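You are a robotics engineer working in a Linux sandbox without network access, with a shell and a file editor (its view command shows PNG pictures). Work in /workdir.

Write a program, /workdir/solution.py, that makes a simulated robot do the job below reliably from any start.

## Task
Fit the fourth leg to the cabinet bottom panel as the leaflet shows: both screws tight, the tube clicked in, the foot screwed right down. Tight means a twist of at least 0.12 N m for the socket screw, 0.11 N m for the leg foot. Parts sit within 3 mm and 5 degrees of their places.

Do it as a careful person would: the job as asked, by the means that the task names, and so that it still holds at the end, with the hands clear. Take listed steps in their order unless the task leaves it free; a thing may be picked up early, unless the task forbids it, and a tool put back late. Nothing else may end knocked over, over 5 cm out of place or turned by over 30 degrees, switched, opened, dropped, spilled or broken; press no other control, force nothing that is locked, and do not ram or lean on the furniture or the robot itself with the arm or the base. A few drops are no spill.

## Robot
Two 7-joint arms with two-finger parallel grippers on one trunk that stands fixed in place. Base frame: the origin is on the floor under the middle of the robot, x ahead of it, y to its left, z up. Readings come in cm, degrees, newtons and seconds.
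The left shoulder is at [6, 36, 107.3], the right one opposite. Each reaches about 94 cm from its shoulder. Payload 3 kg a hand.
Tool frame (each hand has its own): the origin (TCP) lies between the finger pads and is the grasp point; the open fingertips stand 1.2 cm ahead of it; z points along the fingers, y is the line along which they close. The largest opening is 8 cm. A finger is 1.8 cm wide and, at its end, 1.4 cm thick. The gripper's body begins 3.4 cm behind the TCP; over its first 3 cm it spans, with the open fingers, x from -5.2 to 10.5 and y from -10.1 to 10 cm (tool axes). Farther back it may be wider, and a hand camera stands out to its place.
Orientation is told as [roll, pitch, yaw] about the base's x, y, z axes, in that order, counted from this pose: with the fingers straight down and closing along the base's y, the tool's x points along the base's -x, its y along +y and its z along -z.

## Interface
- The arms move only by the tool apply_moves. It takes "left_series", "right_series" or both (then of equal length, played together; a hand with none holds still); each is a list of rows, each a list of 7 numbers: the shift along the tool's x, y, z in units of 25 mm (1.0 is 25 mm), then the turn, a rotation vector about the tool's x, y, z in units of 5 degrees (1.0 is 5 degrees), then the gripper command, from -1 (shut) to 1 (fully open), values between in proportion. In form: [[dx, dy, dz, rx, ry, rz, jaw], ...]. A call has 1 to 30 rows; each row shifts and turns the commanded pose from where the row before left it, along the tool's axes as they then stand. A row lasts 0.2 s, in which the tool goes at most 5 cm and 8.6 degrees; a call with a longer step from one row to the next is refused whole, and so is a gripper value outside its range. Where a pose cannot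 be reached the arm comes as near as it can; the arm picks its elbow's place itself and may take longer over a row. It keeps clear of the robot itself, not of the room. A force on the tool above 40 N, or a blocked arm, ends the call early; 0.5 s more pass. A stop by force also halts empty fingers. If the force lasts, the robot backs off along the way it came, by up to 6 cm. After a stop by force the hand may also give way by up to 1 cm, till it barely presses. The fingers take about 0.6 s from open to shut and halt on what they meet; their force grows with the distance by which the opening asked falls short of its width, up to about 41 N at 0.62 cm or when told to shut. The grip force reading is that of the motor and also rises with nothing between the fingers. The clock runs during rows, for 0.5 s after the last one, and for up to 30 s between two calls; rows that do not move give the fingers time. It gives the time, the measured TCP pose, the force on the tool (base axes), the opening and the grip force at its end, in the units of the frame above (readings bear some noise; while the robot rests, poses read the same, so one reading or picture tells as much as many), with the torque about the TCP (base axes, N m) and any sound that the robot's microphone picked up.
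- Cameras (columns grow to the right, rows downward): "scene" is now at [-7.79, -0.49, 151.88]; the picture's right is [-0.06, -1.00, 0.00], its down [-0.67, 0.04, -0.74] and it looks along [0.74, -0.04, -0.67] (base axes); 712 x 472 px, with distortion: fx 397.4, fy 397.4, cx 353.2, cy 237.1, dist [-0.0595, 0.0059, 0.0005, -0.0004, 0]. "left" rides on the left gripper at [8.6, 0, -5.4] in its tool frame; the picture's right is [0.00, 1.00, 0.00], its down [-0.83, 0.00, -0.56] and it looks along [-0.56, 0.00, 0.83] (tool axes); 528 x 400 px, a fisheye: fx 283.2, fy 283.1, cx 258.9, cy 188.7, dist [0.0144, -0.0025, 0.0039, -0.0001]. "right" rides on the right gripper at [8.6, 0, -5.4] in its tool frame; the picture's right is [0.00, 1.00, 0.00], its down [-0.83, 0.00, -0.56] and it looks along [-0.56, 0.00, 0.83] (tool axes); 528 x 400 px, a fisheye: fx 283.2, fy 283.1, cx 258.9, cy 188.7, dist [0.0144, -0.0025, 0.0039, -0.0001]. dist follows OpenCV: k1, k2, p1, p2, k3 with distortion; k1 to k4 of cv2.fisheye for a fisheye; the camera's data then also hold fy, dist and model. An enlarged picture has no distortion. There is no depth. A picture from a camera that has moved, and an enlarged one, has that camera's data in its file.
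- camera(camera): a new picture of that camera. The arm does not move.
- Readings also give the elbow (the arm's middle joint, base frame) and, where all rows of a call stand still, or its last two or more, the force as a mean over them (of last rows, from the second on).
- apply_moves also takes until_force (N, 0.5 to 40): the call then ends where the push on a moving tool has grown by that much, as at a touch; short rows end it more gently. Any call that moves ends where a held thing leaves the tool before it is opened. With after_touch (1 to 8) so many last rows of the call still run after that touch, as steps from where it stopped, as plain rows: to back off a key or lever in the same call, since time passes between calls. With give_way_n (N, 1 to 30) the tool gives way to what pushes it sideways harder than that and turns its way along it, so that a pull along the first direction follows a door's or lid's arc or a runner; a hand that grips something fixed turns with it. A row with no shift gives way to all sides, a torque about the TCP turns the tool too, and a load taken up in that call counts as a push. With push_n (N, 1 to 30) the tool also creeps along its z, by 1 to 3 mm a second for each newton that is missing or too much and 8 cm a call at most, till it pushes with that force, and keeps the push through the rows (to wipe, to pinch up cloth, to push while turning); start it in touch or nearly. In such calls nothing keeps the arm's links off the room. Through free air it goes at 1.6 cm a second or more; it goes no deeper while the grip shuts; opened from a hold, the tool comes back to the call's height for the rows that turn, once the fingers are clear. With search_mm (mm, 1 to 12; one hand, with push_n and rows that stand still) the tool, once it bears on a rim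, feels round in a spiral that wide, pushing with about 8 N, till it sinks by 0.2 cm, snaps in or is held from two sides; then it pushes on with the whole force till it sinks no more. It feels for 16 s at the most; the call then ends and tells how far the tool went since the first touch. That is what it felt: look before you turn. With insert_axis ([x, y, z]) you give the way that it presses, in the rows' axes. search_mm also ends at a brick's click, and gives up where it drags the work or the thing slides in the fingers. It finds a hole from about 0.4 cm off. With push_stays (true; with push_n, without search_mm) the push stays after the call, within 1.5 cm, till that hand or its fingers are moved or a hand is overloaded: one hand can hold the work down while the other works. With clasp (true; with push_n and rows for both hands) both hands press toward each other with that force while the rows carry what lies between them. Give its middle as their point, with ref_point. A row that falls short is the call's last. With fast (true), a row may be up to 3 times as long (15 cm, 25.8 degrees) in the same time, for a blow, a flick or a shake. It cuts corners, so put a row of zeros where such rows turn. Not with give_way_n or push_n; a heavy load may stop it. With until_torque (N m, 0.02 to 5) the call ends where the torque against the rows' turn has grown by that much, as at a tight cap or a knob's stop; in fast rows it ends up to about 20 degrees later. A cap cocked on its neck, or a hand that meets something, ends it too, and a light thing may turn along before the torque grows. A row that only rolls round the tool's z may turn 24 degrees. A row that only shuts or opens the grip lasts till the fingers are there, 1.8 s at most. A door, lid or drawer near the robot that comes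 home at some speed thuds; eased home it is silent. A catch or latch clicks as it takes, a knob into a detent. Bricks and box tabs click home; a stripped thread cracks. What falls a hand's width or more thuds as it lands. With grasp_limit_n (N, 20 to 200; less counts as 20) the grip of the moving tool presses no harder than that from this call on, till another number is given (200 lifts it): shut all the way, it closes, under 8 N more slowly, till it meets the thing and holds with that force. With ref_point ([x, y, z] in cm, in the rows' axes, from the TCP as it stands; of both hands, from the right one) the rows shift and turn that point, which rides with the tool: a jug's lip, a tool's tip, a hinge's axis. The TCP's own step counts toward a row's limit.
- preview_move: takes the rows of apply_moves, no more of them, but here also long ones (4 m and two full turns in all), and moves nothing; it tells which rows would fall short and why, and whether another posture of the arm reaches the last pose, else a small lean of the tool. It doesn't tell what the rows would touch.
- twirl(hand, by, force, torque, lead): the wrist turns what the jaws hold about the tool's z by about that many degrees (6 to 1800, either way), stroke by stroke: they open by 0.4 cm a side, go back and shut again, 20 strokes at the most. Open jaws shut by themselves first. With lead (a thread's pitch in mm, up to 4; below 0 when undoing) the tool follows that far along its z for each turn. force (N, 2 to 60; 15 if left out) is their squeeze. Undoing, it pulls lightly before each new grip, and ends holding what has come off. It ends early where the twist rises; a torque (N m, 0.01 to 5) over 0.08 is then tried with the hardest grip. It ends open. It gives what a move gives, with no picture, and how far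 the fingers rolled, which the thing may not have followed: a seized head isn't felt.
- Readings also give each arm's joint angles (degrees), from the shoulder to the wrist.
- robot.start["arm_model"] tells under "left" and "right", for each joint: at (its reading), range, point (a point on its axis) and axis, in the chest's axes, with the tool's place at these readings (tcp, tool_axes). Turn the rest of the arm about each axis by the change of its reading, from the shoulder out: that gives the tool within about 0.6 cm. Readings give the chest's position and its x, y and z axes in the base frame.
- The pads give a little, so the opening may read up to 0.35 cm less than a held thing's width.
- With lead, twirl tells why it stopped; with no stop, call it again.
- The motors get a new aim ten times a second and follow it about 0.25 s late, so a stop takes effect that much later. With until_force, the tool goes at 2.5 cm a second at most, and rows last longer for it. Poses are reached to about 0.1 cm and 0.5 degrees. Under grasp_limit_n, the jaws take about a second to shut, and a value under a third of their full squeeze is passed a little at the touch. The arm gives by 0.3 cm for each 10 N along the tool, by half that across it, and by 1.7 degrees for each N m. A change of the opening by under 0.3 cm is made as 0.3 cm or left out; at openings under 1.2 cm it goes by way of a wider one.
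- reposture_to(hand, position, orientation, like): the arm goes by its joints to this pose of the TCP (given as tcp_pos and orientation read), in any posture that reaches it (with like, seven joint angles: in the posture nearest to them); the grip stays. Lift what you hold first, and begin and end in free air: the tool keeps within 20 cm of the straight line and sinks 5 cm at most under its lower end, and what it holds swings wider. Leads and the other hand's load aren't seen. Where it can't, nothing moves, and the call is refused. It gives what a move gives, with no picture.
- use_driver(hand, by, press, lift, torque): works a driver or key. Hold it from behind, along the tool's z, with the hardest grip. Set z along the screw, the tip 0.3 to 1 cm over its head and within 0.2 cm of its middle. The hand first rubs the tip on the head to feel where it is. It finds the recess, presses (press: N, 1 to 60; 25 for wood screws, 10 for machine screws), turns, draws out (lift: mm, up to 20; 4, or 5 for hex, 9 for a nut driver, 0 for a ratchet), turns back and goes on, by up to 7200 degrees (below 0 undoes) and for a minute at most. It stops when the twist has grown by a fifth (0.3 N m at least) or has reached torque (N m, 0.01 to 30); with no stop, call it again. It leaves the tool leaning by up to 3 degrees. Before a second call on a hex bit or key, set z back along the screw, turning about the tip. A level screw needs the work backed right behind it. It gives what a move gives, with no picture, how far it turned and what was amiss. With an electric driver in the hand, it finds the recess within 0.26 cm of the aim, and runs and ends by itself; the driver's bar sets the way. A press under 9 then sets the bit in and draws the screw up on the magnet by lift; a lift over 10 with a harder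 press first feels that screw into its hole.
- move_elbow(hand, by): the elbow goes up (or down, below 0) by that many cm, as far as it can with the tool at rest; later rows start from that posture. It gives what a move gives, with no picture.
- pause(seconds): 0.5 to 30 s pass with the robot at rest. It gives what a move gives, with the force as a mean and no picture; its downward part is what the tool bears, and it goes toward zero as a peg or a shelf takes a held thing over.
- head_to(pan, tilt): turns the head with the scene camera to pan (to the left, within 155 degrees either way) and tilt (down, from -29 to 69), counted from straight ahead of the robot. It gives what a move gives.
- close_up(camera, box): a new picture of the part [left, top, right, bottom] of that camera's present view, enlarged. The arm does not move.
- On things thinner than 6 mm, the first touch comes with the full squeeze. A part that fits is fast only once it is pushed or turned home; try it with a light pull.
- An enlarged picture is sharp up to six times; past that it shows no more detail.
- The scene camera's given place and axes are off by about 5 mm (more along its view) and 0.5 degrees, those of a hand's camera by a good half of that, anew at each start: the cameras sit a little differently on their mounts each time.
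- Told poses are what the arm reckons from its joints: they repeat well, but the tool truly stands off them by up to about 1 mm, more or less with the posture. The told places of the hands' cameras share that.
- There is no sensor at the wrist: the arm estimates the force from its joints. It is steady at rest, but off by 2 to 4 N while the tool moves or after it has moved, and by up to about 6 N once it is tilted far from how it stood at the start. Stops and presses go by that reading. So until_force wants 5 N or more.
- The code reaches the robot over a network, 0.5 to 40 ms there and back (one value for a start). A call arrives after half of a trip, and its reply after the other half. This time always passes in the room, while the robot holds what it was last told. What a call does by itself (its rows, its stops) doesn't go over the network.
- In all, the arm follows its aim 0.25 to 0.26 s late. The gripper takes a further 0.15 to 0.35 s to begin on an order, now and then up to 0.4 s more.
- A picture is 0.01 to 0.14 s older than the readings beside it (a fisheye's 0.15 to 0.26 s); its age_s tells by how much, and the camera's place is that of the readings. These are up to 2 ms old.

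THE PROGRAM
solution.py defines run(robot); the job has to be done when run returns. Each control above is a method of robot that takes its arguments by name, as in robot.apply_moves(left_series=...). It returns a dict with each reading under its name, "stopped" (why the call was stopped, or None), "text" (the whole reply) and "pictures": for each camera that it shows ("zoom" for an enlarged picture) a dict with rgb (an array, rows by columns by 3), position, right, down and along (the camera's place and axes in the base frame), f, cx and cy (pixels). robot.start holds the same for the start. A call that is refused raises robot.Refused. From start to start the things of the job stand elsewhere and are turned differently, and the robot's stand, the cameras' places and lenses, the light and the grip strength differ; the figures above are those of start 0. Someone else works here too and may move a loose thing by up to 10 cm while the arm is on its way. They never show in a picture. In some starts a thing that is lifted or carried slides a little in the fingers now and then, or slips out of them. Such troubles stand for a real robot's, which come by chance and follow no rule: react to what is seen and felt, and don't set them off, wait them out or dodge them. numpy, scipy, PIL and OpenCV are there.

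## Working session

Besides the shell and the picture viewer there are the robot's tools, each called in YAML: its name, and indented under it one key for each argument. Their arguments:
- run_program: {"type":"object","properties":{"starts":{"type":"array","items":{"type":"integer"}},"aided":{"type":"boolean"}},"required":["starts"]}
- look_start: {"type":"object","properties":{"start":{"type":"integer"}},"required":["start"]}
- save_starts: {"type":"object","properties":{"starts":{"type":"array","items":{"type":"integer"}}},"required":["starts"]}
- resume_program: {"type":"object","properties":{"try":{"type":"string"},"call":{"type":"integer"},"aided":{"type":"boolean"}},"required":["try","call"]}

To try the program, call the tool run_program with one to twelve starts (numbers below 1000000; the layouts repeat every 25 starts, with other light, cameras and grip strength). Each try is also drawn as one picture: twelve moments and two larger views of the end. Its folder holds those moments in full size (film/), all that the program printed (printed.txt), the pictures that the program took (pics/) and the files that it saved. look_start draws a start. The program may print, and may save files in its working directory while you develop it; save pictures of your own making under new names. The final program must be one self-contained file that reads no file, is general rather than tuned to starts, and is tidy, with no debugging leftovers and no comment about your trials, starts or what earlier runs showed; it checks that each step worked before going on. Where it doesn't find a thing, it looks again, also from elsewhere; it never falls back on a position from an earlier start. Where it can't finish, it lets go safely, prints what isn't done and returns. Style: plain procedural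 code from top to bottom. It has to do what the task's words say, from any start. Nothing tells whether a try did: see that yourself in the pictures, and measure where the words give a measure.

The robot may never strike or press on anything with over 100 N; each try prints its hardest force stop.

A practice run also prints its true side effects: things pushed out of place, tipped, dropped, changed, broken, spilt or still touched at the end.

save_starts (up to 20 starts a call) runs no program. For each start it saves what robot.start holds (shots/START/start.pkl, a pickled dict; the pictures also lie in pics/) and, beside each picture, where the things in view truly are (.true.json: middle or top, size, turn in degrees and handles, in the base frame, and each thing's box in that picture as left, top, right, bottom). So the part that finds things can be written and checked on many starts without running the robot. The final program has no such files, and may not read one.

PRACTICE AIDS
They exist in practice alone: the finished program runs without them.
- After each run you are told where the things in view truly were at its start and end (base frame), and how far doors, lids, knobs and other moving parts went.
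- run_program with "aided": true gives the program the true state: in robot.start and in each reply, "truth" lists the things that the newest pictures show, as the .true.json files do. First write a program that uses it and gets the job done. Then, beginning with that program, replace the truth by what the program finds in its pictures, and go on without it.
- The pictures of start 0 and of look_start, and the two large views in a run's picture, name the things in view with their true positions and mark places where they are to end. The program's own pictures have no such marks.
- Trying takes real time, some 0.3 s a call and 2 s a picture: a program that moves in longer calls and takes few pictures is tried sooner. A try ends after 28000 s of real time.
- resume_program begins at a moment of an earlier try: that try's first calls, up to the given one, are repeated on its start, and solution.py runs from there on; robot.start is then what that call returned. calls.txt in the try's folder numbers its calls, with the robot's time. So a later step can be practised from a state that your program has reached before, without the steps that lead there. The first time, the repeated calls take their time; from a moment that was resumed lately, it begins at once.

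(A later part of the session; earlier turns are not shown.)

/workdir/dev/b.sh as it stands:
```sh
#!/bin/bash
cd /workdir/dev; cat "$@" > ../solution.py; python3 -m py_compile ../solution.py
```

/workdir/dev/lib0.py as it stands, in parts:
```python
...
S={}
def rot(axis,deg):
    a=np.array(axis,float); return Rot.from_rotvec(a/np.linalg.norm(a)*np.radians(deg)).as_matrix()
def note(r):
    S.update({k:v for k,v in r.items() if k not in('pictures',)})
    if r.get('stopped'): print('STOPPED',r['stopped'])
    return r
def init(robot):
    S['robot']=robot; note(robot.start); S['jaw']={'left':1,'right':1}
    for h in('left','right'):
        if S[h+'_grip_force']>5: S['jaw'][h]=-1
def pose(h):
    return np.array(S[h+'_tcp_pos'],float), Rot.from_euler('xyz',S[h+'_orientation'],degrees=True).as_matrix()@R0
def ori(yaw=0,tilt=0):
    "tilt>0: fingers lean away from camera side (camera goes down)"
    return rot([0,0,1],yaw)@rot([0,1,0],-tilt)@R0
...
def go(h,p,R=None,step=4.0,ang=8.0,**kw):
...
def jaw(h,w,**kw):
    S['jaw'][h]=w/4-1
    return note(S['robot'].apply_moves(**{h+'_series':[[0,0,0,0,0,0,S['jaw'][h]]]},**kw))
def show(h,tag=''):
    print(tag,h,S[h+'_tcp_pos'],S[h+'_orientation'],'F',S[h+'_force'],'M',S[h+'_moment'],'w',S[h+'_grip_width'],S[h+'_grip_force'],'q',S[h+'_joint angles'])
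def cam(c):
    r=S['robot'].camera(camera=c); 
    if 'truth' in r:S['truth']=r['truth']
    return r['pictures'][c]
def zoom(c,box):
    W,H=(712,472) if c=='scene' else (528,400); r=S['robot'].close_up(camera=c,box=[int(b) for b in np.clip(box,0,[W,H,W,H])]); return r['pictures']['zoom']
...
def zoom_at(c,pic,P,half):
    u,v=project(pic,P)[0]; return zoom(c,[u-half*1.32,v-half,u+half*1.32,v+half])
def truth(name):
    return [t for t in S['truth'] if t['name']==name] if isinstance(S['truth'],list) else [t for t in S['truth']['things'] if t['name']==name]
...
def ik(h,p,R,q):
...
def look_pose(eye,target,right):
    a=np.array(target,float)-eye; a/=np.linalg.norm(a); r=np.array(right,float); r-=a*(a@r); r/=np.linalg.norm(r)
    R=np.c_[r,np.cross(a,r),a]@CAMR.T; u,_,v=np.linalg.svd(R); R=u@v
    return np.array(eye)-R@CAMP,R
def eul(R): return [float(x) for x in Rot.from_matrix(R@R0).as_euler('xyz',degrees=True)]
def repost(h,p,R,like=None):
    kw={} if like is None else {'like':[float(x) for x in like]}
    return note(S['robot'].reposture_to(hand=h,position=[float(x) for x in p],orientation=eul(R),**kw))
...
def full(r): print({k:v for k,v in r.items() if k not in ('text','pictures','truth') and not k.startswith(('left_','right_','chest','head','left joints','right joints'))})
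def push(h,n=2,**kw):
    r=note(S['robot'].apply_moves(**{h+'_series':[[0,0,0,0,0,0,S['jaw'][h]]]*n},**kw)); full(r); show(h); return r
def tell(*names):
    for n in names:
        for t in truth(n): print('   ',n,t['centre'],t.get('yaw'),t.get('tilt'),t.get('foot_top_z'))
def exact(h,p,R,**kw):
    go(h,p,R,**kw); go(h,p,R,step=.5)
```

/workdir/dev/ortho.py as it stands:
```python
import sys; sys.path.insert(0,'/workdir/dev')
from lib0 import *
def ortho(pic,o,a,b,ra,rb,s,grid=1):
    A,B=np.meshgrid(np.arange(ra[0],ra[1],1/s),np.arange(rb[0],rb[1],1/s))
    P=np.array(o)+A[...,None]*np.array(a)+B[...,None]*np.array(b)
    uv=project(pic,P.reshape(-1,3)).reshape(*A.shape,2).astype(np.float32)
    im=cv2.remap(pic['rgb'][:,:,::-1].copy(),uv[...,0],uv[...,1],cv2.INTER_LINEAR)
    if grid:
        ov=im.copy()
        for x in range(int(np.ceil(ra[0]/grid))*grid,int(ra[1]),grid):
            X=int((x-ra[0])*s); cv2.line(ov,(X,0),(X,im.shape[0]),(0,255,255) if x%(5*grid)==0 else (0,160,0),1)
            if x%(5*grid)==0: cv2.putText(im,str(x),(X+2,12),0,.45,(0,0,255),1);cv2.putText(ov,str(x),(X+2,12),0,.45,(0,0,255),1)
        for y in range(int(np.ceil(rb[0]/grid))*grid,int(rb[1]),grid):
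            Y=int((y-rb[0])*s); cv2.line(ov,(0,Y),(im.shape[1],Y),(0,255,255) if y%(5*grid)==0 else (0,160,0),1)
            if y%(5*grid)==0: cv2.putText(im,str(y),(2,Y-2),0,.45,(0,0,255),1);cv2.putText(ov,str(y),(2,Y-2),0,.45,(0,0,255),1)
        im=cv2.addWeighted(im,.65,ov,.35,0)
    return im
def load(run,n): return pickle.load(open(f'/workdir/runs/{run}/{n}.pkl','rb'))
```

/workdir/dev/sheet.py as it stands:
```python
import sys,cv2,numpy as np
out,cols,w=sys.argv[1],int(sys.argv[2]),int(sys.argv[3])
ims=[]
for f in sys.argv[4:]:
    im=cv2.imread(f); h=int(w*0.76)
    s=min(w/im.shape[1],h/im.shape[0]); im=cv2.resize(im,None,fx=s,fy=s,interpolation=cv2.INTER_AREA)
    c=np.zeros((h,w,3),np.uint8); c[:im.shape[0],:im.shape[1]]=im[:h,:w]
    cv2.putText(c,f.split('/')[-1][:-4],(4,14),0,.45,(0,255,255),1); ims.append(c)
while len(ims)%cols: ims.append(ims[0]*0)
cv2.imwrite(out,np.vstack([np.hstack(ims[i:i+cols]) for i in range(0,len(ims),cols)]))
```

```bash
cd /workdir; head -3 runs/012_start6/printed.txt | cut -c1-200; cat runs/012_start6/calls.txt | tail -29 | tr '\n' ';'; python3 dev/sheet.py my/a.png 3 440 $(ls runs/012_start6/pics/*zoom.png | head -6)
```

```text
[1.82163921e-01 8.68614438e-03 1.98494695e+01]
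 left [61.52, 5.41, 98.85] [0.1, 0.0, -60.1] F [0.1, -1.5, -0.2] M [-0.14, -0.18, -0.04] w 4.42 44.8 q [15.4, 19.8, 14.8, 105.1, -6.1, 55.8, -27.3]
[61.5  5.6 79. ]
40 76.4 s camera;41 79.5 s apply_moves;42 80.5 s apply_moves;43 81.2 s apply_moves;44 81.3 s close_up;45 184.9 s use_driver;46 184.9 s close_up;47 186.7 s apply_moves;48 188.2 s apply_moves;49 189.1 s apply_moves;50 189.8 s apply_moves;51 189.9 s close_up;52 267.8 s use_driver;53 267.9 s close_up;54 269.0 s apply_moves;55 270.7 s apply_moves;56 271.8 s apply_moves;57 272.6 s apply_moves;58 272.6 s close_up;59 366.8 s use_driver;60 366.8 s close_up;61 369.2 s apply_moves;62 370.8 s apply_moves;63 371.7 s apply_moves;64 372.5 s apply_moves;65 372.5 s close_up;66 448.9 s use_driver;67 448.9 s close_up;68 450.0 s apply_moves;
```

View /workdir/my/a.png

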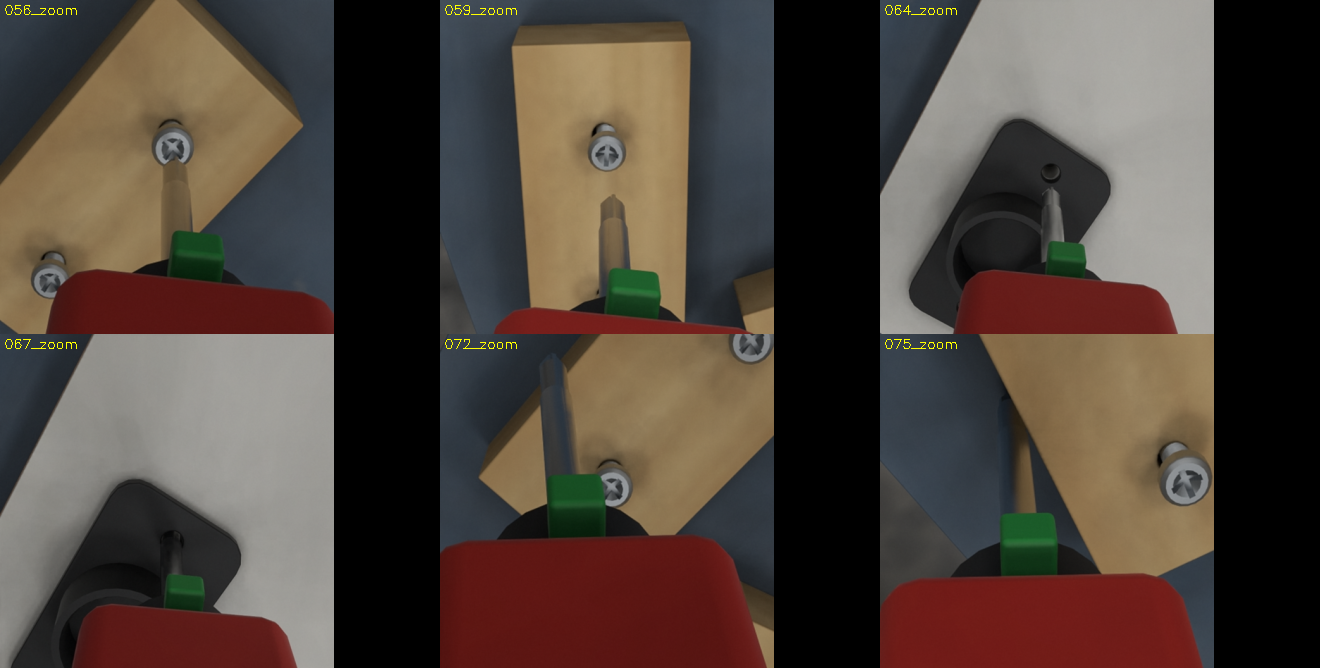

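```bash
cd /workdir/dev; cat > e8.py <<'E'
def run(robot):
    init(robot); S['jaw']['left']=-1
    def tip():
        s=truth('electric cross screwdriver shaft')[0]
        return np.array(s['pivot']),s['now']
    t=np.array([.18,.0,19.85])
    R=ori(-60)
    sc=np.array([61.4,5.6,78.3])
    go('left',sc+[0,0,6]-R@t,R); exact('left',sc+[0,0,.7]-R@t,R); show('left')
    pp,RR=look_pose([50,-4,82],sc,[-.6,.8,0]); print(pp,eul(RR))
    repost('right',pp,RR,ik('right',pp,RR,S['right_joint angles'])); show('right')
    pic=cam('right')
    def see(tag):
        zoom_at('right',pic,sc,33); print(tag,tip(),S['time_s']); tell('socket screw'); show('left')
    see('above')
    r=note(robot.apply_moves(left_series=[[0,0,.02,0,0,0,-1]]*22,until_force=5)); full(r); see('touch')
    go('left',pose('left')[0]+[0,0,1.5],R,step=.3); see('lift')
    exact('left',sc+[0,0,.3]-R@t,R)
    push('left',5,push_n=5); see('push')
    r=note(robot.apply_moves(left_series=[[0,0,0,0,0,1,-1]]*9,push_n=5)); full(r); see('roll')
    go('left',pose('left')[0]+[0,0,1.5],step=.3); see('lift')
E
./b.sh lib0.py e8.py
```

```text
(no output)
```

resume_program:
  try: "011_start6"
  call: 39
  aided: true

```text
start 6: the program ran to its end; ended at 100 s after 18 calls; force stops 0; side effects: lg rack power is still touched; picture: runs/013_start6/film.png
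truly, at the start (base frame, cm): cabinet bottom panel middle [82.6, 27.8, 80.1], turned -93.0 degrees; leg socket middle [67.7, -5.8, 77.8], turned -86.0 degrees; socket screw middle [78.1, 0.7, 77.2], turned 78.0 degrees; socket screw middle [77.1, -4.2, 77.2], turned 78.0 degrees; leg tube middle [81.3, -19.5, 75.7], turned -110.0 degrees; leg foot middle [60.0, -18.1, 76.0], turned -94.0 degrees; leg parts block middle [68.1, -11.8, 75.5], turned -86.0 degrees; electric cross screwdriver middle [89.4, -9.0, 89.9], turned -90.0 degrees; cross screwdriver middle [60.8, 42.8, 75.5], turned -101.0 degrees; way bar (green end pushed in: it drives in; red: o middle [88.9, -9.0, 84.8], slid to 0.5 (shut -0.5, open 0.5); screw block middle [77.6, -1.7, 75.5], turned -102.0 degrees; electric cross screwdriver shaft middle [89.5, -9.0, 79.5], turned to 0.0 degrees (shut 0.0, open 360.0); tool block middle [89.5, -9.0, 77.5], turned -90.0 degrees
truly, at the end (base frame, cm): cabinet bottom panel middle [82.6, 27.8, 80.1], turned -93.0 degrees; leg socket middle [73.2, 16.3, 76.7], turned -92.0 degrees; socket screw middle [61.5, 5.7, 77.2], turned -52.0 degrees; socket screw middle [60.3, 0.8, 77.2], turned 78.0 degrees; leg tube middle [81.3, -19.5, 75.7], turned -110.0 degrees; leg foot middle [60.0, -18.1, 76.0], turned -94.0 degrees; electric cross screwdriver middle [61.6, 5.7, 94.4], turned -22.0 degrees; electric cross screwdriver shaft middle [61.5, 5.7, 84.0], turned to -484.0 degrees (shut 0.0, open 360.0); way bar (green end pushed in: it drives in; red: o middle [61.4, 5.2, 89.4], slid to 0.5 (shut -0.5, open 0.5); screw block middle [60.8, 3.2, 75.5], turned -103.0 degrees; leg parts block middle [68.1, -11.8, 75.5], turned -86.0 degrees; tool block middle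 [89.5, -9.0, 77.5], turned -90.0 degrees; cross screwdriver middle [60.8, 42.8, 75.5], turned -101.0 degrees
truly, parts that move: way bar (green end pushed in: it drives in; red: o slides from -5 (shut) to 5 (open) mm: 5 at the start, 5 to 5 on the way, 5 at the end; electric cross screwdriver shaft turns from 0 (shut) to 360 (open) degrees: 0 at the start, -484 to 0 on the way, -484 at the end
 left [61.46, 5.5, 98.88] [-0.1, 0.1, -59.9] F [0.3, -0.2, -0.4] M [-0.26, -0.15, -0.09] w 4.42 44.6 q [15.4, 19.8, 14.8, 105.1, -5.9, 56.1, -27.2]
[57.69135128  2.40442065 83.71654063] [1.015412121658409, -41.85323496691828, 39.23558463276169]
 right [57.74, 2.43, 83.71] [0.8, -41.7, 39.3] F [2.0, 2.5, 0.3] M [0.03, 0.3, 0.11] w 8.0 0.0 q [-6.0, 43.7, 37.6, 109.9, -131.3, 10.3, 103.5]
above (array([61.3,  5.7, 79. ]), -0.0) 84.6
    socket screw [61.4, 5.6, 77.2] 77.0 0 [76.2, 78.3]
    socket screw [60.3, 0.8, 77.2] 78.0 0 [76.2, 78.3]
 left [61.48, 5.48, 98.87] [-0.1, 0.1, -59.9] F [0.5, -1.3, 1.1] M [-0.12, -0.08, -0.1] w 4.42 45.2 q [15.4, 19.8, 14.8, 105.0, -5.9, 56.1, -27.2]
{'stopped': None, 'time_s': 90.3}
touch (array([61.4,  5.7, 78.1]), 0.0) 90.3
    socket screw [61.4, 5.7, 77.2] 77.0 1 [76.2, 78.3]
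    socket screw [60.3, 0.8, 77.2] 78.0 0 [76.2, 78.3]
 left [61.51, 5.48, 97.9] [-0.1, 0.1, -59.9] F [0.1, -0.2, 3.8] M [-0.19, -0.15, 0.0] w 4.42 44.2 q [15.4, 20.6, 14.7, 105.4, -6.2, 54.9, -27.1]
lift (array([61.3,  5.7, 79.4]), 0.0) 91.9
    socket screw [61.4, 5.7, 77.2] 77.0 0 [76.2, 78.3]
    socket screw [60.3, 0.8, 77.2] 78.0 0 [76.2, 78.3]
 left [61.45, 5.52, 99.21] [-0.1, 0.1, -59.9] F [-1.1, 1.2, 1.6] M [-0.27, -0.22, -0.22] w 4.4 44.8 q [15.3, 19.5, 14.9, 104.9, -5.8, 56.4, -27.3]
{'stopped': None, 'time_s': 95.7}
 left [61.48, 5.41, 97.91] [0.3, -0.1, -60.1] F [0.0, 0.8, 4.6] M [-0.15, -0.02, 0.01] w 4.42 44.4 q [15.5, 20.4, 14.7, 105.8, -6.5, 54.4, -27.1]
push (array([61.5,  5.6, 78.1]), -18.4) 95.7
    socket screw [61.5, 5.6, 77.2] 64.0 4 [76.2, 78.3]
    socket screw [60.3, 0.8, 77.2] 78.0 0 [76.2, 78.3]
 left [61.48, 5.41, 97.91] [0.3, -0.1, -60.1] F [0.0, 0.8, 4.6] M [-0.15, -0.02, 0.01] w 4.42 44.4 q [15.5, 20.4, 14.7, 105.8, -6.5, 54.4, -27.1]
{'stopped': None, 'time_s': 98.1}
roll (array([61.5,  5.7, 78. ]), -398.0) 98.1
    socket screw [61.5, 5.7, 77.2] 35.0 2 [76.2, 78.3]
    socket screw [60.3, 0.8, 77.2] 78.0 0 [76.2, 78.3]
 left [61.47, 5.46, 97.81] [-0.1, 0.1, -104.9] F [-1.7, -0.4, 7.4] M [0.09, 0.2, 0.04] w 4.4 44.9 q [9.8, 21.3, 21.0, 105.4, -9.2, 55.1, -70.2]
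lift (array([61.5,  5.7, 79.1]), -484.0) 99.6
    socket screw [61.5, 5.7, 77.2] -52.0 0 [76.2, 78.3]
    socket screw [60.3, 0.8, 77.2] 78.0 0 [76.2, 78.3]
 left [61.5, 5.48, 98.95] [-0.2, 0.0, -104.9] F [0.1, -0.5, 0.6] M [0.06, -0.11, -0.07] w 4.4 45.1 q [9.6, 20.5, 21.2, 104.8, -8.7, 56.5, -70.5]
```

```bash
cd /workdir; D=runs/$(ls runs | tail -1); python3 dev/sheet.py my/a.png 3 440 $(ls $D/pics/*zoom.png | head -6)
```

```text
(no output)
```

View /workdir/my/a.png

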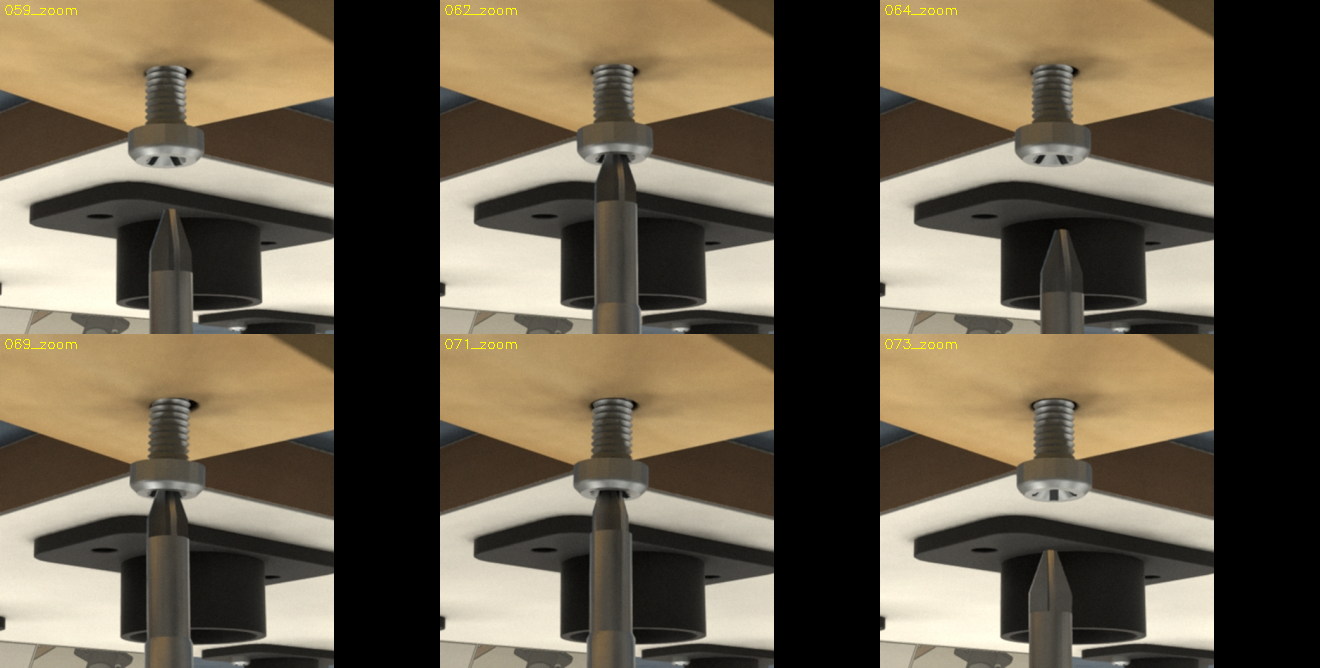

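```bash
cd /workdir; sed -n 20,28p runs/011_start6/calls.txt | tr '\n' ';'; cd dev; cat >> lib0.py <<'E'
import time
class Timed:
    def __init__(s,r): s.r=r; s.start=r.start; s.Refused=r.Refused; s.log=[]
    def __getattr__(s,n):
        def f(**k):
            t=time.time(); t0=S.get('time_s',0); r=getattr(s.r,n)(**k); s.log.append((n[:5],round(r.get('time_s',t0)-t0,1),round(time.time()-t,1))); return r
        return f
E
cat > e9.py <<'E'
def run(robot):
    robot=Timed(robot); T=time.time()
    init(robot)
    go('right',[55,-30,100],ori(0))
    for k,(sc,hole) in enumerate((([61.4,5.6,78.3],[73.35,19.6,76.4]),([60.3,.8,78.3],[73.05,13.0,76.4]))):
        sc=np.array(sc); hole=np.array(hole); R=ori(-92.5)
        S['jaw']['left']=-.4
        go('left',sc+[0,-.1,12],R); exact('left',sc+[0,-.1,2.5],R); go('left',sc+[0,-.1,.3],R,step=1); jaw('left',0); show('left')
        go('left',sc+[0,-.1,3],R,step=1); go('left',sc+[0,0,9],R)
        z=zoom('left',[200,260,318,349]); tell('socket screw'); show('left')
        go('left',hole+[0,0,11],R); exact('left',hole+[0,0,2.9],R); show('left')
        z=zoom('left',[200,240,318,329]); tell('socket screw')
        r=note(robot.apply_moves(left_series=[[0,0,.04,0,0,0,-1]]*15,until_force=5)); full(r); show('left')
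        z=zoom('left',[200,240,318,329]); tell('socket screw')
        jaw('left',2.2); go('left',hole+[0,0,8],R,step=2)
        z=zoom('left',[200,160,318,249]); tell('socket screw')
    go('left',[55,35,104],ori(0))
    D=np.array([89.5,-9,0]); R=ori(0,62)
    go('right',[74,-12,102],ori(0,45)); show('right')
    go('right',D+[-8,0,94],R); show('right')
    go('right',D+[-.8,0,89.2],R,step=2); show('right')
    jaw('right',0); show('right')
    g=pose('right')
    go('right',g[0]+[0,0,9],R,step=1.5); show('right')
    go('right',[70,-2,100],ori(40,62)); show('right')
    c=pose('right')[0]+rot([0,0,1],40)@[.8,0,0]
    S['jaw']['left']=1;jaw('left',8)
    repost('left',c+[0,0,16],ori(-140)); show('left')
    go('left',c+[0,0,5.2],ori(-140),step=2); show('left')
    jaw('left',0); jaw('right',8); show('left')
    go('right',pose('right')[0]+rot([0,0,1],40)@[-8,0,0]); show('right')
    go('right',[55,-40,104],ori(0))
    cam('left'); tell('electric cross screwdriver','socket screw'); print(truth('electric cross screwdriver shaft'))
    print(robot.log,time.time()-T)
E
./b.sh lib0.py e9.py
```

```text
20 37.3 s apply_moves;21 38.4 s apply_moves;22 40.0 s apply_moves;23 43.7 s apply_moves;24 44.9 s apply_moves;25 46.2 s apply_moves;26 46.2 s camera;27 49.9 s apply_moves;28 51.8 s apply_moves;
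```

resume_program:
  try: "011_start6"
  call: 25
  aided: true

```text
start 6: the program crashed; ended at 99 s after 44 calls; force stops 0; side effects: lg rack power is still touched; picture: runs/014_start6/film.png
truly, at the start (base frame, cm): cabinet bottom panel middle [82.6, 27.8, 80.1], turned -93.0 degrees; leg socket middle [67.7, -5.8, 77.8], turned -86.0 degrees; socket screw middle [78.1, 0.7, 77.2], turned 78.0 degrees; socket screw middle [77.1, -4.2, 77.2], turned 78.0 degrees; leg tube middle [81.3, -19.5, 75.7], turned -110.0 degrees; leg foot middle [60.0, -18.1, 76.0], turned -94.0 degrees; leg parts block middle [68.1, -11.8, 75.5], turned -86.0 degrees; electric cross screwdriver middle [89.4, -9.0, 89.9], turned -90.0 degrees; cross screwdriver middle [60.8, 42.8, 75.5], turned -101.0 degrees; way bar (green end pushed in: it drives in; red: o middle [88.9, -9.0, 84.8], slid to 0.5 (shut -0.5, open 0.5); screw block middle [77.6, -1.7, 75.5], turned -102.0 degrees; electric cross screwdriver shaft middle [89.5, -9.0, 79.5], turned to 0.0 degrees (shut 0.0, open 360.0); tool block middle [89.5, -9.0, 77.5], turned -90.0 degrees
truly, at the end (base frame, cm): cabinet bottom panel middle [82.7, 27.9, 80.1], turned -93.0 degrees; leg socket middle [73.1, 16.3, 76.7], turned -92.0 degrees; socket screw middle [73.6, 19.3, 76.8], turned 108.0 degrees; socket screw middle [73.0, 13.0, 76.9], turned 75.0 degrees; leg tube middle [81.3, -19.5, 75.7], turned -110.0 degrees; leg foot middle [60.0, -18.1, 76.0], turned -94.0 degrees; electric cross screwdriver middle [70.6, -1.5, 100.7], turned -50.0 degrees; way bar (green end pushed in: it drives in; red: o middle [70.2, -1.8, 95.7], slid to 0.5 (shut -0.5, open 0.5); electric cross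 screwdriver shaft middle [70.6, -1.4, 90.3], turned to -0.0 degrees (shut 0.0, open 360.0); leg parts block middle [68.1, -11.8, 75.5], turned -86.0 degrees; screw block middle [60.8, 3.2, 75.5], turned -103.0 degrees; tool block middle [89.5, -9.0, 77.5], turned -90.0 degrees; cross screwdriver middle [60.8, 42.8, 75.5], turned -101.0 degrees
truly, parts that move: way bar (green end pushed in: it drives in; red: o slides from -5 (shut) to 5 (open) mm: 5 at the start, 5 to 5 on the way, 5 at the end; electric cross screwdriver shaft turns from 0 (shut) to 360 (open) degrees: 0 at the start, 0 to 0 on the way, -0 at the end
 force on the tool changed by as much as was asked; the commanded pose now lies on the row's line, as far along as the tool got"}
 left [72.99, 13.01, 78.3] [-0.4, 0.0, -92.3] F [0.2, 0.0, 0.7] M [-0.01, -0.11, 0.02] w 0.95 45.7 q [6.2, 51.9, 15.5, 85.3, -17.0, 45.5, -64.1]
    socket screw [73.6, 19.3, 76.8] 108.0 40 [75.5, 78.0]
    socket screw [73.0, 13.0, 76.9] 75.0 0 [75.8, 77.9]
    socket screw [73.6, 19.3, 76.8] 108.0 41 [75.5, 78.0]
    socket screw [73.0, 13.0, 76.9] 75.0 0 [75.8, 77.9]
 right [73.93, -11.98, 102.06] [-0.2, -44.8, 0.1] F [0.5, 2.9, 1.1] M [0.06, 0.04, -0.23] w 7.95 0.0 q [63.0, 29.8, -45.4, 114.6, 5.6, 2.7, 24.0]
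 right [81.55, -8.96, 93.94] [0.7, -62.0, -0.4] F [1.1, 3.7, 1.0] M [0.32, -0.02, -0.17] w 7.95 0.1 q [57.2, 58.4, -44.5, 96.6, 14.1, -16.6, 32.4]
 right [88.69, -9.1, 89.19] [-0.5, -62.0, 0.6] F [0.0, 3.3, 1.5] M [0.26, 0.0, -0.16] w 7.95 0.0 q [46.0, 73.3, -42.9, 71.8, 14.5, -9.0, 34.9]
 right [88.7, -9.06, 89.15] [-0.5, -62.0, 0.1] F [1.0, 2.6, 1.8] M [0.33, -0.04, -0.04] w 4.2 44.2 q [46.4, 73.7, -43.6, 71.7, 15.0, -8.5, 35.3]
 right [88.65, -9.03, 98.2] [0.7, -62.2, -0.4] F [1.7, 3.3, -1.6] M [0.23, 0.01, -0.26] w 4.2 45.0 q [46.7, 61.7, -41.2, 77.2, 11.8, -5.8, 30.4]
 right [70.11, -2.01, 99.94] [-0.3, -62.0, 40.4] F [2.8, 5.2, -2.4] M [-0.06, 0.35, -0.06] w 4.2 44.5 q [19.2, 32.3, 0.0, 113.5, -36.8, -31.6, 22.3]
Traceback (most recent call last):
  File "solution.py", line 134, in run
    repost('left',c+[0,0,16],ori(-140)); show('left')
    ~~~~~~^^^^^^^^^^^^^^^^^^^^^^^^^^^^^
  File "solution.py", line 90, in repost
    return note(S['robot'].reposture_to(hand=h,position=[float(x) for x in p],orientation=eul(R),**kw))
                ~~~~~~~~~~~~~~~~~~~~~~~^^^^^^^^^^^^^^^^^^^^^^^^^^^^^^^^^^^^^^^^^^^^^^^^^^^^^^^^^^^^^^^
  File "solution.py", line 105, in f
    t=time.time(); t0=S.get('time_s',0); r=getattr(s.r,n)(**k); s.log.append((n[:5],round(r.get('time_s',t0)-t0,1),round(time.time()-t,1))); return r
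                                           ~~~~~~~~~~~~~~^^^^^
Refused: it found no way there; nothing moved
```

```bash
cd /workdir; D=runs/$(ls runs | tail -1); head -20 $D/printed.txt | cut -c1-110; python3 dev/sheet.py my/a.png 4 340 $(ls $D/pics/*zoom.png | head -8); tail -1 $D/calls.txt
```

```text
 left [61.39, 5.49, 78.63] [-0.3, 0.0, -92.5] F [-0.6, -2.3, 0.6] M [0.08, -0.04, -0.15] w 0.95 44.5 q [12.4, 
    socket screw [61.3, 5.7, 85.9] 77.0 1 [84.8, 86.9]
    socket screw [60.3, 0.8, 77.2] 78.0 0 [76.2, 78.3]
 left [61.33, 5.57, 87.28] [0.0, -0.2, -92.5] F [0.7, -1.2, 0.6] M [0.15, 0.0, -0.04] w 0.95 45.1 q [9.7, 30.7
 left [73.36, 19.68, 79.3] [0.0, -0.1, -92.4] F [0.0, -1.1, 0.4] M [-0.02, -0.06, -0.08] w 0.95 45.4 q [0.8, 4
    socket screw [73.4, 19.8, 77.9] 77.0 1 [76.8, 79.0]
    socket screw [60.3, 0.8, 77.2] 78.0 0 [76.2, 78.3]
STOPPED stopped in row 6 (left hand): the force on the tool changed by as much as was asked; the commanded pos
{'stopped': "stopped in row 6 (left hand): the force on the tool changed by as much as was asked; the commande
 left [73.36, 19.61, 78.83] [-0.1, -0.1, -92.4] F [1.1, -0.2, 1.6] M [-0.05, 0.08, -0.02] w 0.95 45.3 q [0.9, 
    socket screw [73.4, 19.8, 77.5] 77.0 1 [76.4, 78.5]
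    socket screw [60.3, 0.8, 77.2] 78.0 0 [76.2, 78.3]
    socket screw [73.6, 19.3, 76.8] 108.0 40 [75.5, 78.0]
    socket screw [60.3, 0.8, 77.2] 78.0 0 [76.2, 78.3]
 left [60.33, 0.72, 78.66] [0.3, 0.1, -92.6] F [0.2, -1.1, 0.0] M [-0.03, -0.04, 0.02] w 0.95 45.3 q [16.7, 42
    socket screw [73.6, 19.3, 76.8] 108.0 40 [75.5, 78.0]
    socket screw [60.3, 0.9, 85.9] 78.0 1 [84.9, 87.0]
 left [60.35, 0.84, 87.34] [-0.2, 0.0, -92.5] F [-0.2, -0.6, 0.3] M [-0.01, -0.02, -0.15] w 0.95 44.8 q [13.9,
 left [73.0, 13.0, 79.25] [-0.4, -0.1, -92.3] F [-0.5, 0.0, 1.0] M [0.05, -0.14, 0.06] w 0.95 45.3 q [6.0, 50.
    socket screw [73.6, 19.3, 76.8] 108.0 40 [75.5, 78.0]
68 98.7 s apply_moves
```

View /workdir/my/a.png

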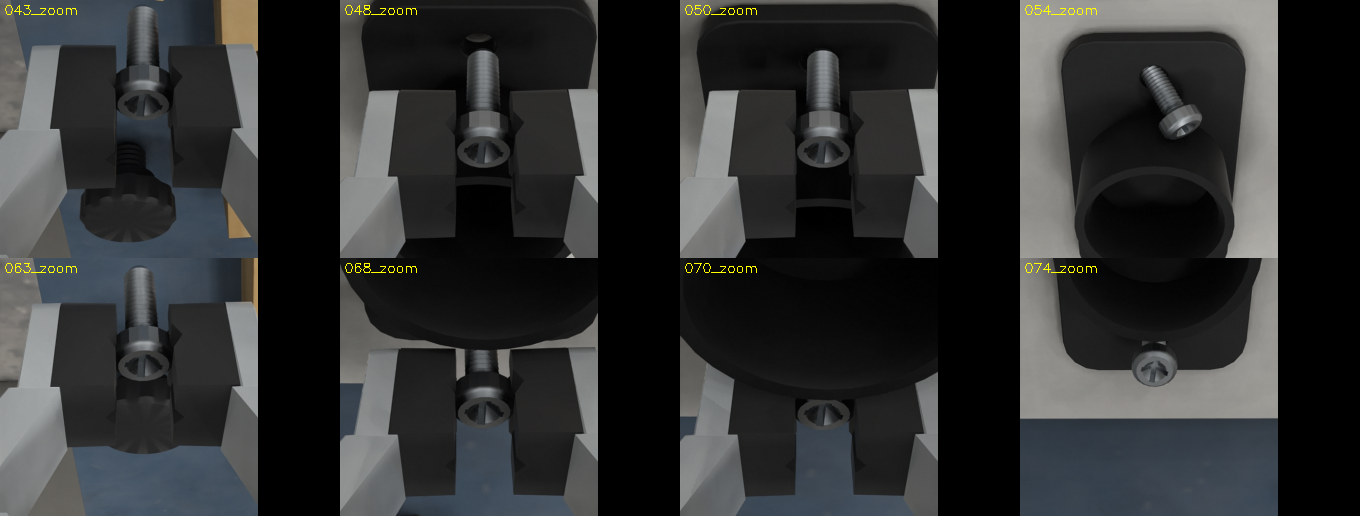

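```bash
cd /workdir/dev; cat > t3.py <<'E'
from ortho import *
d=pickle.load(open('/workdir/shots/2/start.pkl','rb')); S.update(d)
np.set_printoptions(precision=0,suppress=True,linewidth=200)
for x,y in((66,8),(70,8),(70,14),(66,18),(72,4)):
  for az in (30,50):
    z=103
    q=ik('right',np.array([x,y,z]),ori(az,62),[30,45,-10,90,-10,-15,20])
    l=ik('left',np.array([x,y,z+10.5]),ori(az-180),[15,30,10,70,0,70,-100])
    print(x,y,az,q,l)
E
python3 t3.py
cat > e10.py <<'E'
def run(robot):
    robot=Timed(robot); T=time.time()
    init(robot)
    if S['time_s']>90: drive(robot)
    else: tube(robot)
    print(robot.log,time.time()-T)
def drive(robot):
    S['jaw']['right']=-1
    go('right',[69,10,103],ori(35,62)); show('right')
    c=pose('right')[0]+rot([0,0,1],35)@[.8,0,0]
    repost('left',c+[0,0,10.5],ori(-145)); show('left')
    go('left',c+[0,0,5.2],ori(-145),step=2); show('left')
    jaw('left',0); jaw('right',8); show('left')
    go('right',pose('right')[0]+rot([0,0,1],35)@[-6,0,0]); show('right')
    go('right',[62,-20,104],ori(35,30))
    def tip():
        s=truth('electric cross screwdriver shaft')[0]
        return np.array(s['pivot']),s['now']
    cam('left'); t=pose('left')[1].T@(tip()[0]-pose('left')[0]); print(t)
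    sc=np.array([73.0,13.0,77.9]); R=ori(-145)
    R=ori(-180)
    go('left',sc+[0,0,4]-R@t,R); exact('left',sc+[0,0,.6]-R@t,R); show('left'); print(tip())
    z=zoom('left',[200,70,318,159])
    r=note(robot.use_driver(hand='left',by=3600,press=15,lift=4)); full(r); show('left')
    z=zoom('left',[200,70,318,159]); tell('socket screw','leg socket'); print(tip())
def tube(robot):
    go('right',[70,-20,92],ori(0)); cam('right')
    C=np.array([81.3,-19.5,75.9]); 
    az=60.; a=rot([0,0,1],az)@[1,0,0]
    R=ori(az+180,-15)      # camera on the +a side
    P=C-2.3*a
    go('right',P+[0,0,12],ori(az-180,-15)) ; show('right'); S['jaw']['right']=.25
    go('right',P,R,step=2); jaw('right',0); show('right'); tell('leg tube')
    go('right',P+[0,0,12],R); 
    a2=rot([1,0,0],52)@[0,1,0]; 
    R=ori(-90,-67); P=np.array([60,0,92.])
    go('right',P,R); show('right'); cam('right'); tell('leg tube')
E

```

```text
66 8 30 [ 59.  31. -25. 115.   0. -25.  14.] [  14.   20.   13.   83.   -5.   78. -122.]
66 8 50 [ 13.  33.  17. 110. -40. -24.  19.] [  16.   19.   11.   83.   -4.   78. -103.]
70 8 30 [ 51.  35. -20. 107.  -5. -22.  16.] [  15.   28.   13.   71.   -6.   82. -123.]
70 8 50 [  4.  40.  27. 101. -46. -18.  17.] [  17.   28.   10.   71.   -5.   82. -104.]
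70 14 30 [ 58.  41. -25.  97.  -0. -16.  18.] [  10.   23.   12.   79.   -5.   79. -128.]
70 14 50 [ 14.  43.  22.  93. -38. -15.  15.] [  12.   22.    9.   79.   -3.   79. -109.]
66 18 30 [ 70.  43. -33.  98.   7. -15.  19.] [   7.   12.   11.   93.   -2.   75. -132.]
66 18 50 [ 28.  40.  11.  96. -29. -18.  15.] [   9.   12.    9.   93.   -2.   75. -112.]
72 4 30 [ 41.  33. -14. 108. -11. -23.  16.] [  19.   38.   13.   54.   -8.   88. -121.]
72 4 50 [ -7.  43.  36. 100. -54. -15.  18.] [  20.   38.   10.   54.   -6.   88. -102.]
```

```bash
cd /workdir; python3 -c "
import sys; sys.path.insert(0,'dev')
from ortho import *
ims=[ortho(z,[81.3,-19.5,75.7],[1,0,0],[0,-1,0],(-6,6),(-6,6),25) for z in load('010_start6','tube')]
z=pickle.load(open('shots/6/start.pkl','rb'))['pictures']['right']
ims.append(ortho(z,[81.3,-19.5,75.7],[1,0,0],[0,-1,0],(-6,6),(-6,6),25))
cv2.imwrite('my/a.png',np.hstack(ims))"
```

```text
(no output)
```

View /workdir/my/a.png

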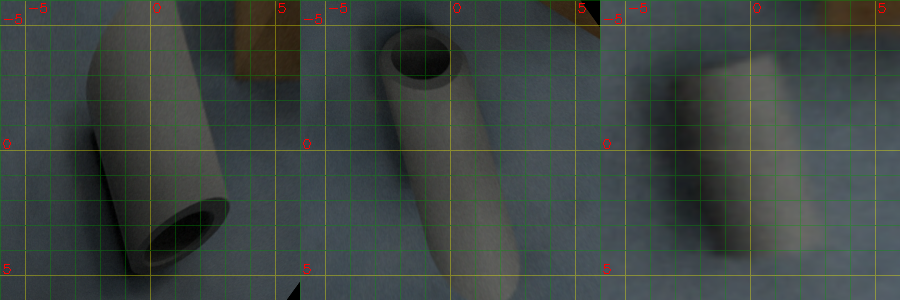

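```bash
cd /workdir/dev; python3 - <<'E'
s=open('e10.py').read()
s=s[:s.index('def tube(robot)')]+'''
def tube(robot):
    C=np.array([81.3,-19.5,75.9]); H=np.array([73.15,16.3,0])
    az=107.; a=rot([0,0,1],az)@[1,0,0]
    R=ori(az-180,-20); P=C-2.3*a; S['jaw']['right']=.25
    go('right',P+[0,0,12],R) ; show('right')
    go('right',P,R,step=2); jaw('right',0); show('right')
    g=pose('right'); al=g[1].T@a
    go('right',P+[0,0,12],R); 
    R=ori(-90,-55); P=np.array([62,2,92.])
    go('right',P,R); show('right'); g=pose('right'); a2=g[1]@al; print(a2)
    top=g[0]+a2*6.05+g[1][:,2]*.2
    RL=ori(-90,55); S['jaw']['left']=.5
    go('left',top+a2*5,RL); show('left'); cam('left'); tell('leg tube')
    go('left',top-a2*1.7,RL,step=2); jaw('left',0); jaw('right',6); show('left')
    go('right',g[0]-g[1][:,2]*6)
    go('left',H+[0,0,92],ori(-90)); cam('left'); tell('leg tube'); show('left')
    t=pose('left')[0]-truth('leg tube')[0]['centre']; print(t)
    exact('left',H+t+[0.1,.1,78.5+3.75+.4],ori(-90)); show('left')
    push('left',push_n=25,search_mm=5); cam('left'); tell('leg tube','leg socket')
    jaw('left',6); go('left',H+[0,0,95],ori(-90))
    F=np.array([60,-18.1,77.9]); R=ori(-90+4); R=ori(4)
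    go('right',[58,-30,100],ori(0)); S['jaw']['left']=.7
    go('left',F+[0,0,15],R); go('left',F,R,step=2); jaw('left',0); show('left')
    go('left',F+[0,0,15],R); go('left',H+[0,0,91],R); cam('left'); tell('leg foot','leg tube')
    t=pose('left')[0]-truth('leg foot')[0]['centre']; print(t)
    exact('left',H+t+[0.1,.1,84+2.05+.4],R); show('left')
    push('left',push_n=8,search_mm=5); cam('left'); tell('leg foot','leg tube')
    for i in range(2):
        r=note(robot.twirl(hand='left',by=1800,force=20,torque=.3,lead=3)); full(r); show('left'); cam('left'); tell('leg foot','leg tube')
        if r['stopped'] and 'twist' in r['stopped']: break
'''
open('e10.py','w').write(s)
E
./b.sh lib0.py e10.py
```

```text
(no output)
```

resume_program:
  try: "014_start6"
  call: 68
  aided: true

```text
start 6: the program ran to its end; ended at 139 s after 14 calls; force stops 0; side effects: lg rack power is still touched; picture: runs/015_start6/film.png
truly, at the start (base frame, cm): cabinet bottom panel middle [82.6, 27.8, 80.1], turned -93.0 degrees; leg socket middle [67.7, -5.8, 77.8], turned -86.0 degrees; socket screw middle [78.1, 0.7, 77.2], turned 78.0 degrees; socket screw middle [77.1, -4.2, 77.2], turned 78.0 degrees; leg tube middle [81.3, -19.5, 75.7], turned -110.0 degrees; leg foot middle [60.0, -18.1, 76.0], turned -94.0 degrees; leg parts block middle [68.1, -11.8, 75.5], turned -86.0 degrees; electric cross screwdriver middle [89.4, -9.0, 89.9], turned -90.0 degrees; cross screwdriver middle [60.8, 42.8, 75.5], turned -101.0 degrees; way bar (green end pushed in: it drives in; red: o middle [88.9, -9.0, 84.8], slid to 0.5 (shut -0.5, open 0.5); screw block middle [77.6, -1.7, 75.5], turned -102.0 degrees; electric cross screwdriver shaft middle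 [89.5, -9.0, 79.5], turned to 0.0 degrees (shut 0.0, open 360.0); tool block middle [89.5, -9.0, 77.5], turned -90.0 degrees
truly, at the end (base frame, cm): cabinet bottom panel middle [82.7, 27.9, 80.1], turned -93.0 degrees; leg socket middle [73.1, 16.3, 76.7], turned -92.0 degrees; socket screw middle [73.6, 19.3, 76.8], turned 108.0 degrees; socket screw middle [73.0, 13.0, 75.7], turned 134.0 degrees; leg tube middle [81.3, -19.5, 75.7], turned -110.0 degrees; leg foot middle [60.0, -18.1, 76.0], turned -94.0 degrees; electric cross screwdriver middle [72.7, 13.1, 91.8], turned -89.0 degrees; way bar (green end pushed in: it drives in; red: o middle [72.3, 13.1, 86.7], slid to 0.5 (shut -0.5, open 0.5); electric cross screwdriver shaft middle [72.9, 13.1, 81.4], turned to -2122.6 degrees (shut 0.0, open 360.0); screw block middle [60.8, 3.2, 75.5], turned -103.0 degrees; leg parts block middle [68.1, -11.8, 75.5], turned -86.0 degrees; tool block middle [89.5, -9.0, 77.5], turned -90.0 degrees; cross screwdriver middle [60.8, 42.8, 75.5], turned -101.0 degrees; leaflet middle [112.0, 19.9, 87.3], turned -91.0 degrees
truly, parts that move: way bar (green end pushed in: it drives in; red: o slides from -5 (shut) to 5 (open) mm: 5 at the start, 5 to 5 on the way, 5 at the end; electric cross screwdriver shaft turns from 0 (shut) to 360 (open) degrees: 0 at the start, -2122.6 to 0 on the way, -2122.6 at the end
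 right [69.13, 9.96, 102.96] [-0.3, -61.9, 35.2] F [1.8, 4.9, -2.7] M [0.07, 0.16, 0.01] w 4.2 44.7 q [44.0, 34.5, -11.4, 105.4, -8.8, -21.6, 13.6]
 left [69.81, 10.41, 113.41] [0.1, 0.1, -145.0] F [0.7, -0.1, 1.0] M [-0.02, -0.03, -0.12] w 7.95 0.0 q [-1.3, 27.6, 31.5, 75.0, -14.2, 81.1, -115.6]
 left [69.68, 10.4, 108.19] [0.1, 0.1, -144.9] F [-0.5, -1.0, 0.3] M [0.09, -0.15, -0.03] w 7.95 0.0 q [-2.2, 27.8, 31.0, 82.5, -14.5, 73.6, -114.9]
 left [69.75, 10.41, 108.12] [-0.1, -0.3, -144.8] F [-1.4, 0.4, 1.0] M [-0.1, -0.17, -0.07] w 4.2 45.1 q [-2.1, 28.2, 31.0, 81.9, -14.4, 74.2, -114.9]
 right [64.15, 6.57, 103.0] [0.1, -61.9, 34.8] F [2.0, 5.1, -0.4] M [0.25, 0.17, -0.16] w 8.0 0.0 q [47.9, 26.6, -14.4, 119.7, -6.3, -27.8, 11.3]
[ 0.16745287 -0.09156428 19.68958292]
 left [72.74, 12.94, 98.15] [0.3, 0.2, 179.7] F [-0.4, -1.2, 0.5] M [-0.09, -0.01, -0.07] w 4.2 44.3 q [-6.7, 37.0, 33.4, 84.9, -21.3, 64.1, -149.7]
(array([73. , 12.9, 78.4]), -0.0)
STOPPED the twist has grown
{'stopped': 'the twist has grown', 'time_s': 139.3, 'heard': 'click', 'turned': 0.0}
 left [72.78, 13.12, 96.21] [0.6, 0.2, -178.6] F [-0.4, -0.2, -4.3] M [-0.1, -0.08, -0.02] w 4.2 44.5 q [-6.6, 38.0, 32.7, 86.1, -21.6, 61.9, -148.0]
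    socket screw [73.6, 19.3, 76.8] 108.0 41 [75.5, 78.0]
    socket screw [73.0, 13.0, 75.7] 134.0 0 [74.7, 76.8]
    leg socket [73.1, 16.3, 76.7] -92.0 0 [75.0, 78.5]
(array([73. , 13. , 76.5]), -2122.6)
[('apply', 1.4, 3.0), ('repos', 3.5, 7.5), ('apply', 1.1, 3.3), ('apply', 1.8, 6.2), ('apply', 1.2, 3.0), ('apply', 0.9, 2.1), ('apply', 2.4, 6.2), ('camer', 0.0, 2.6), ('apply', 2.4, 5.9), ('apply', 0.7, 2.0), ('apply', 0.7, 1.7), ('close', 0.0, 2.3), ('use_d', 24.5, 64.6), ('close', 0.0, 2.4)] 112.7691879272461
```

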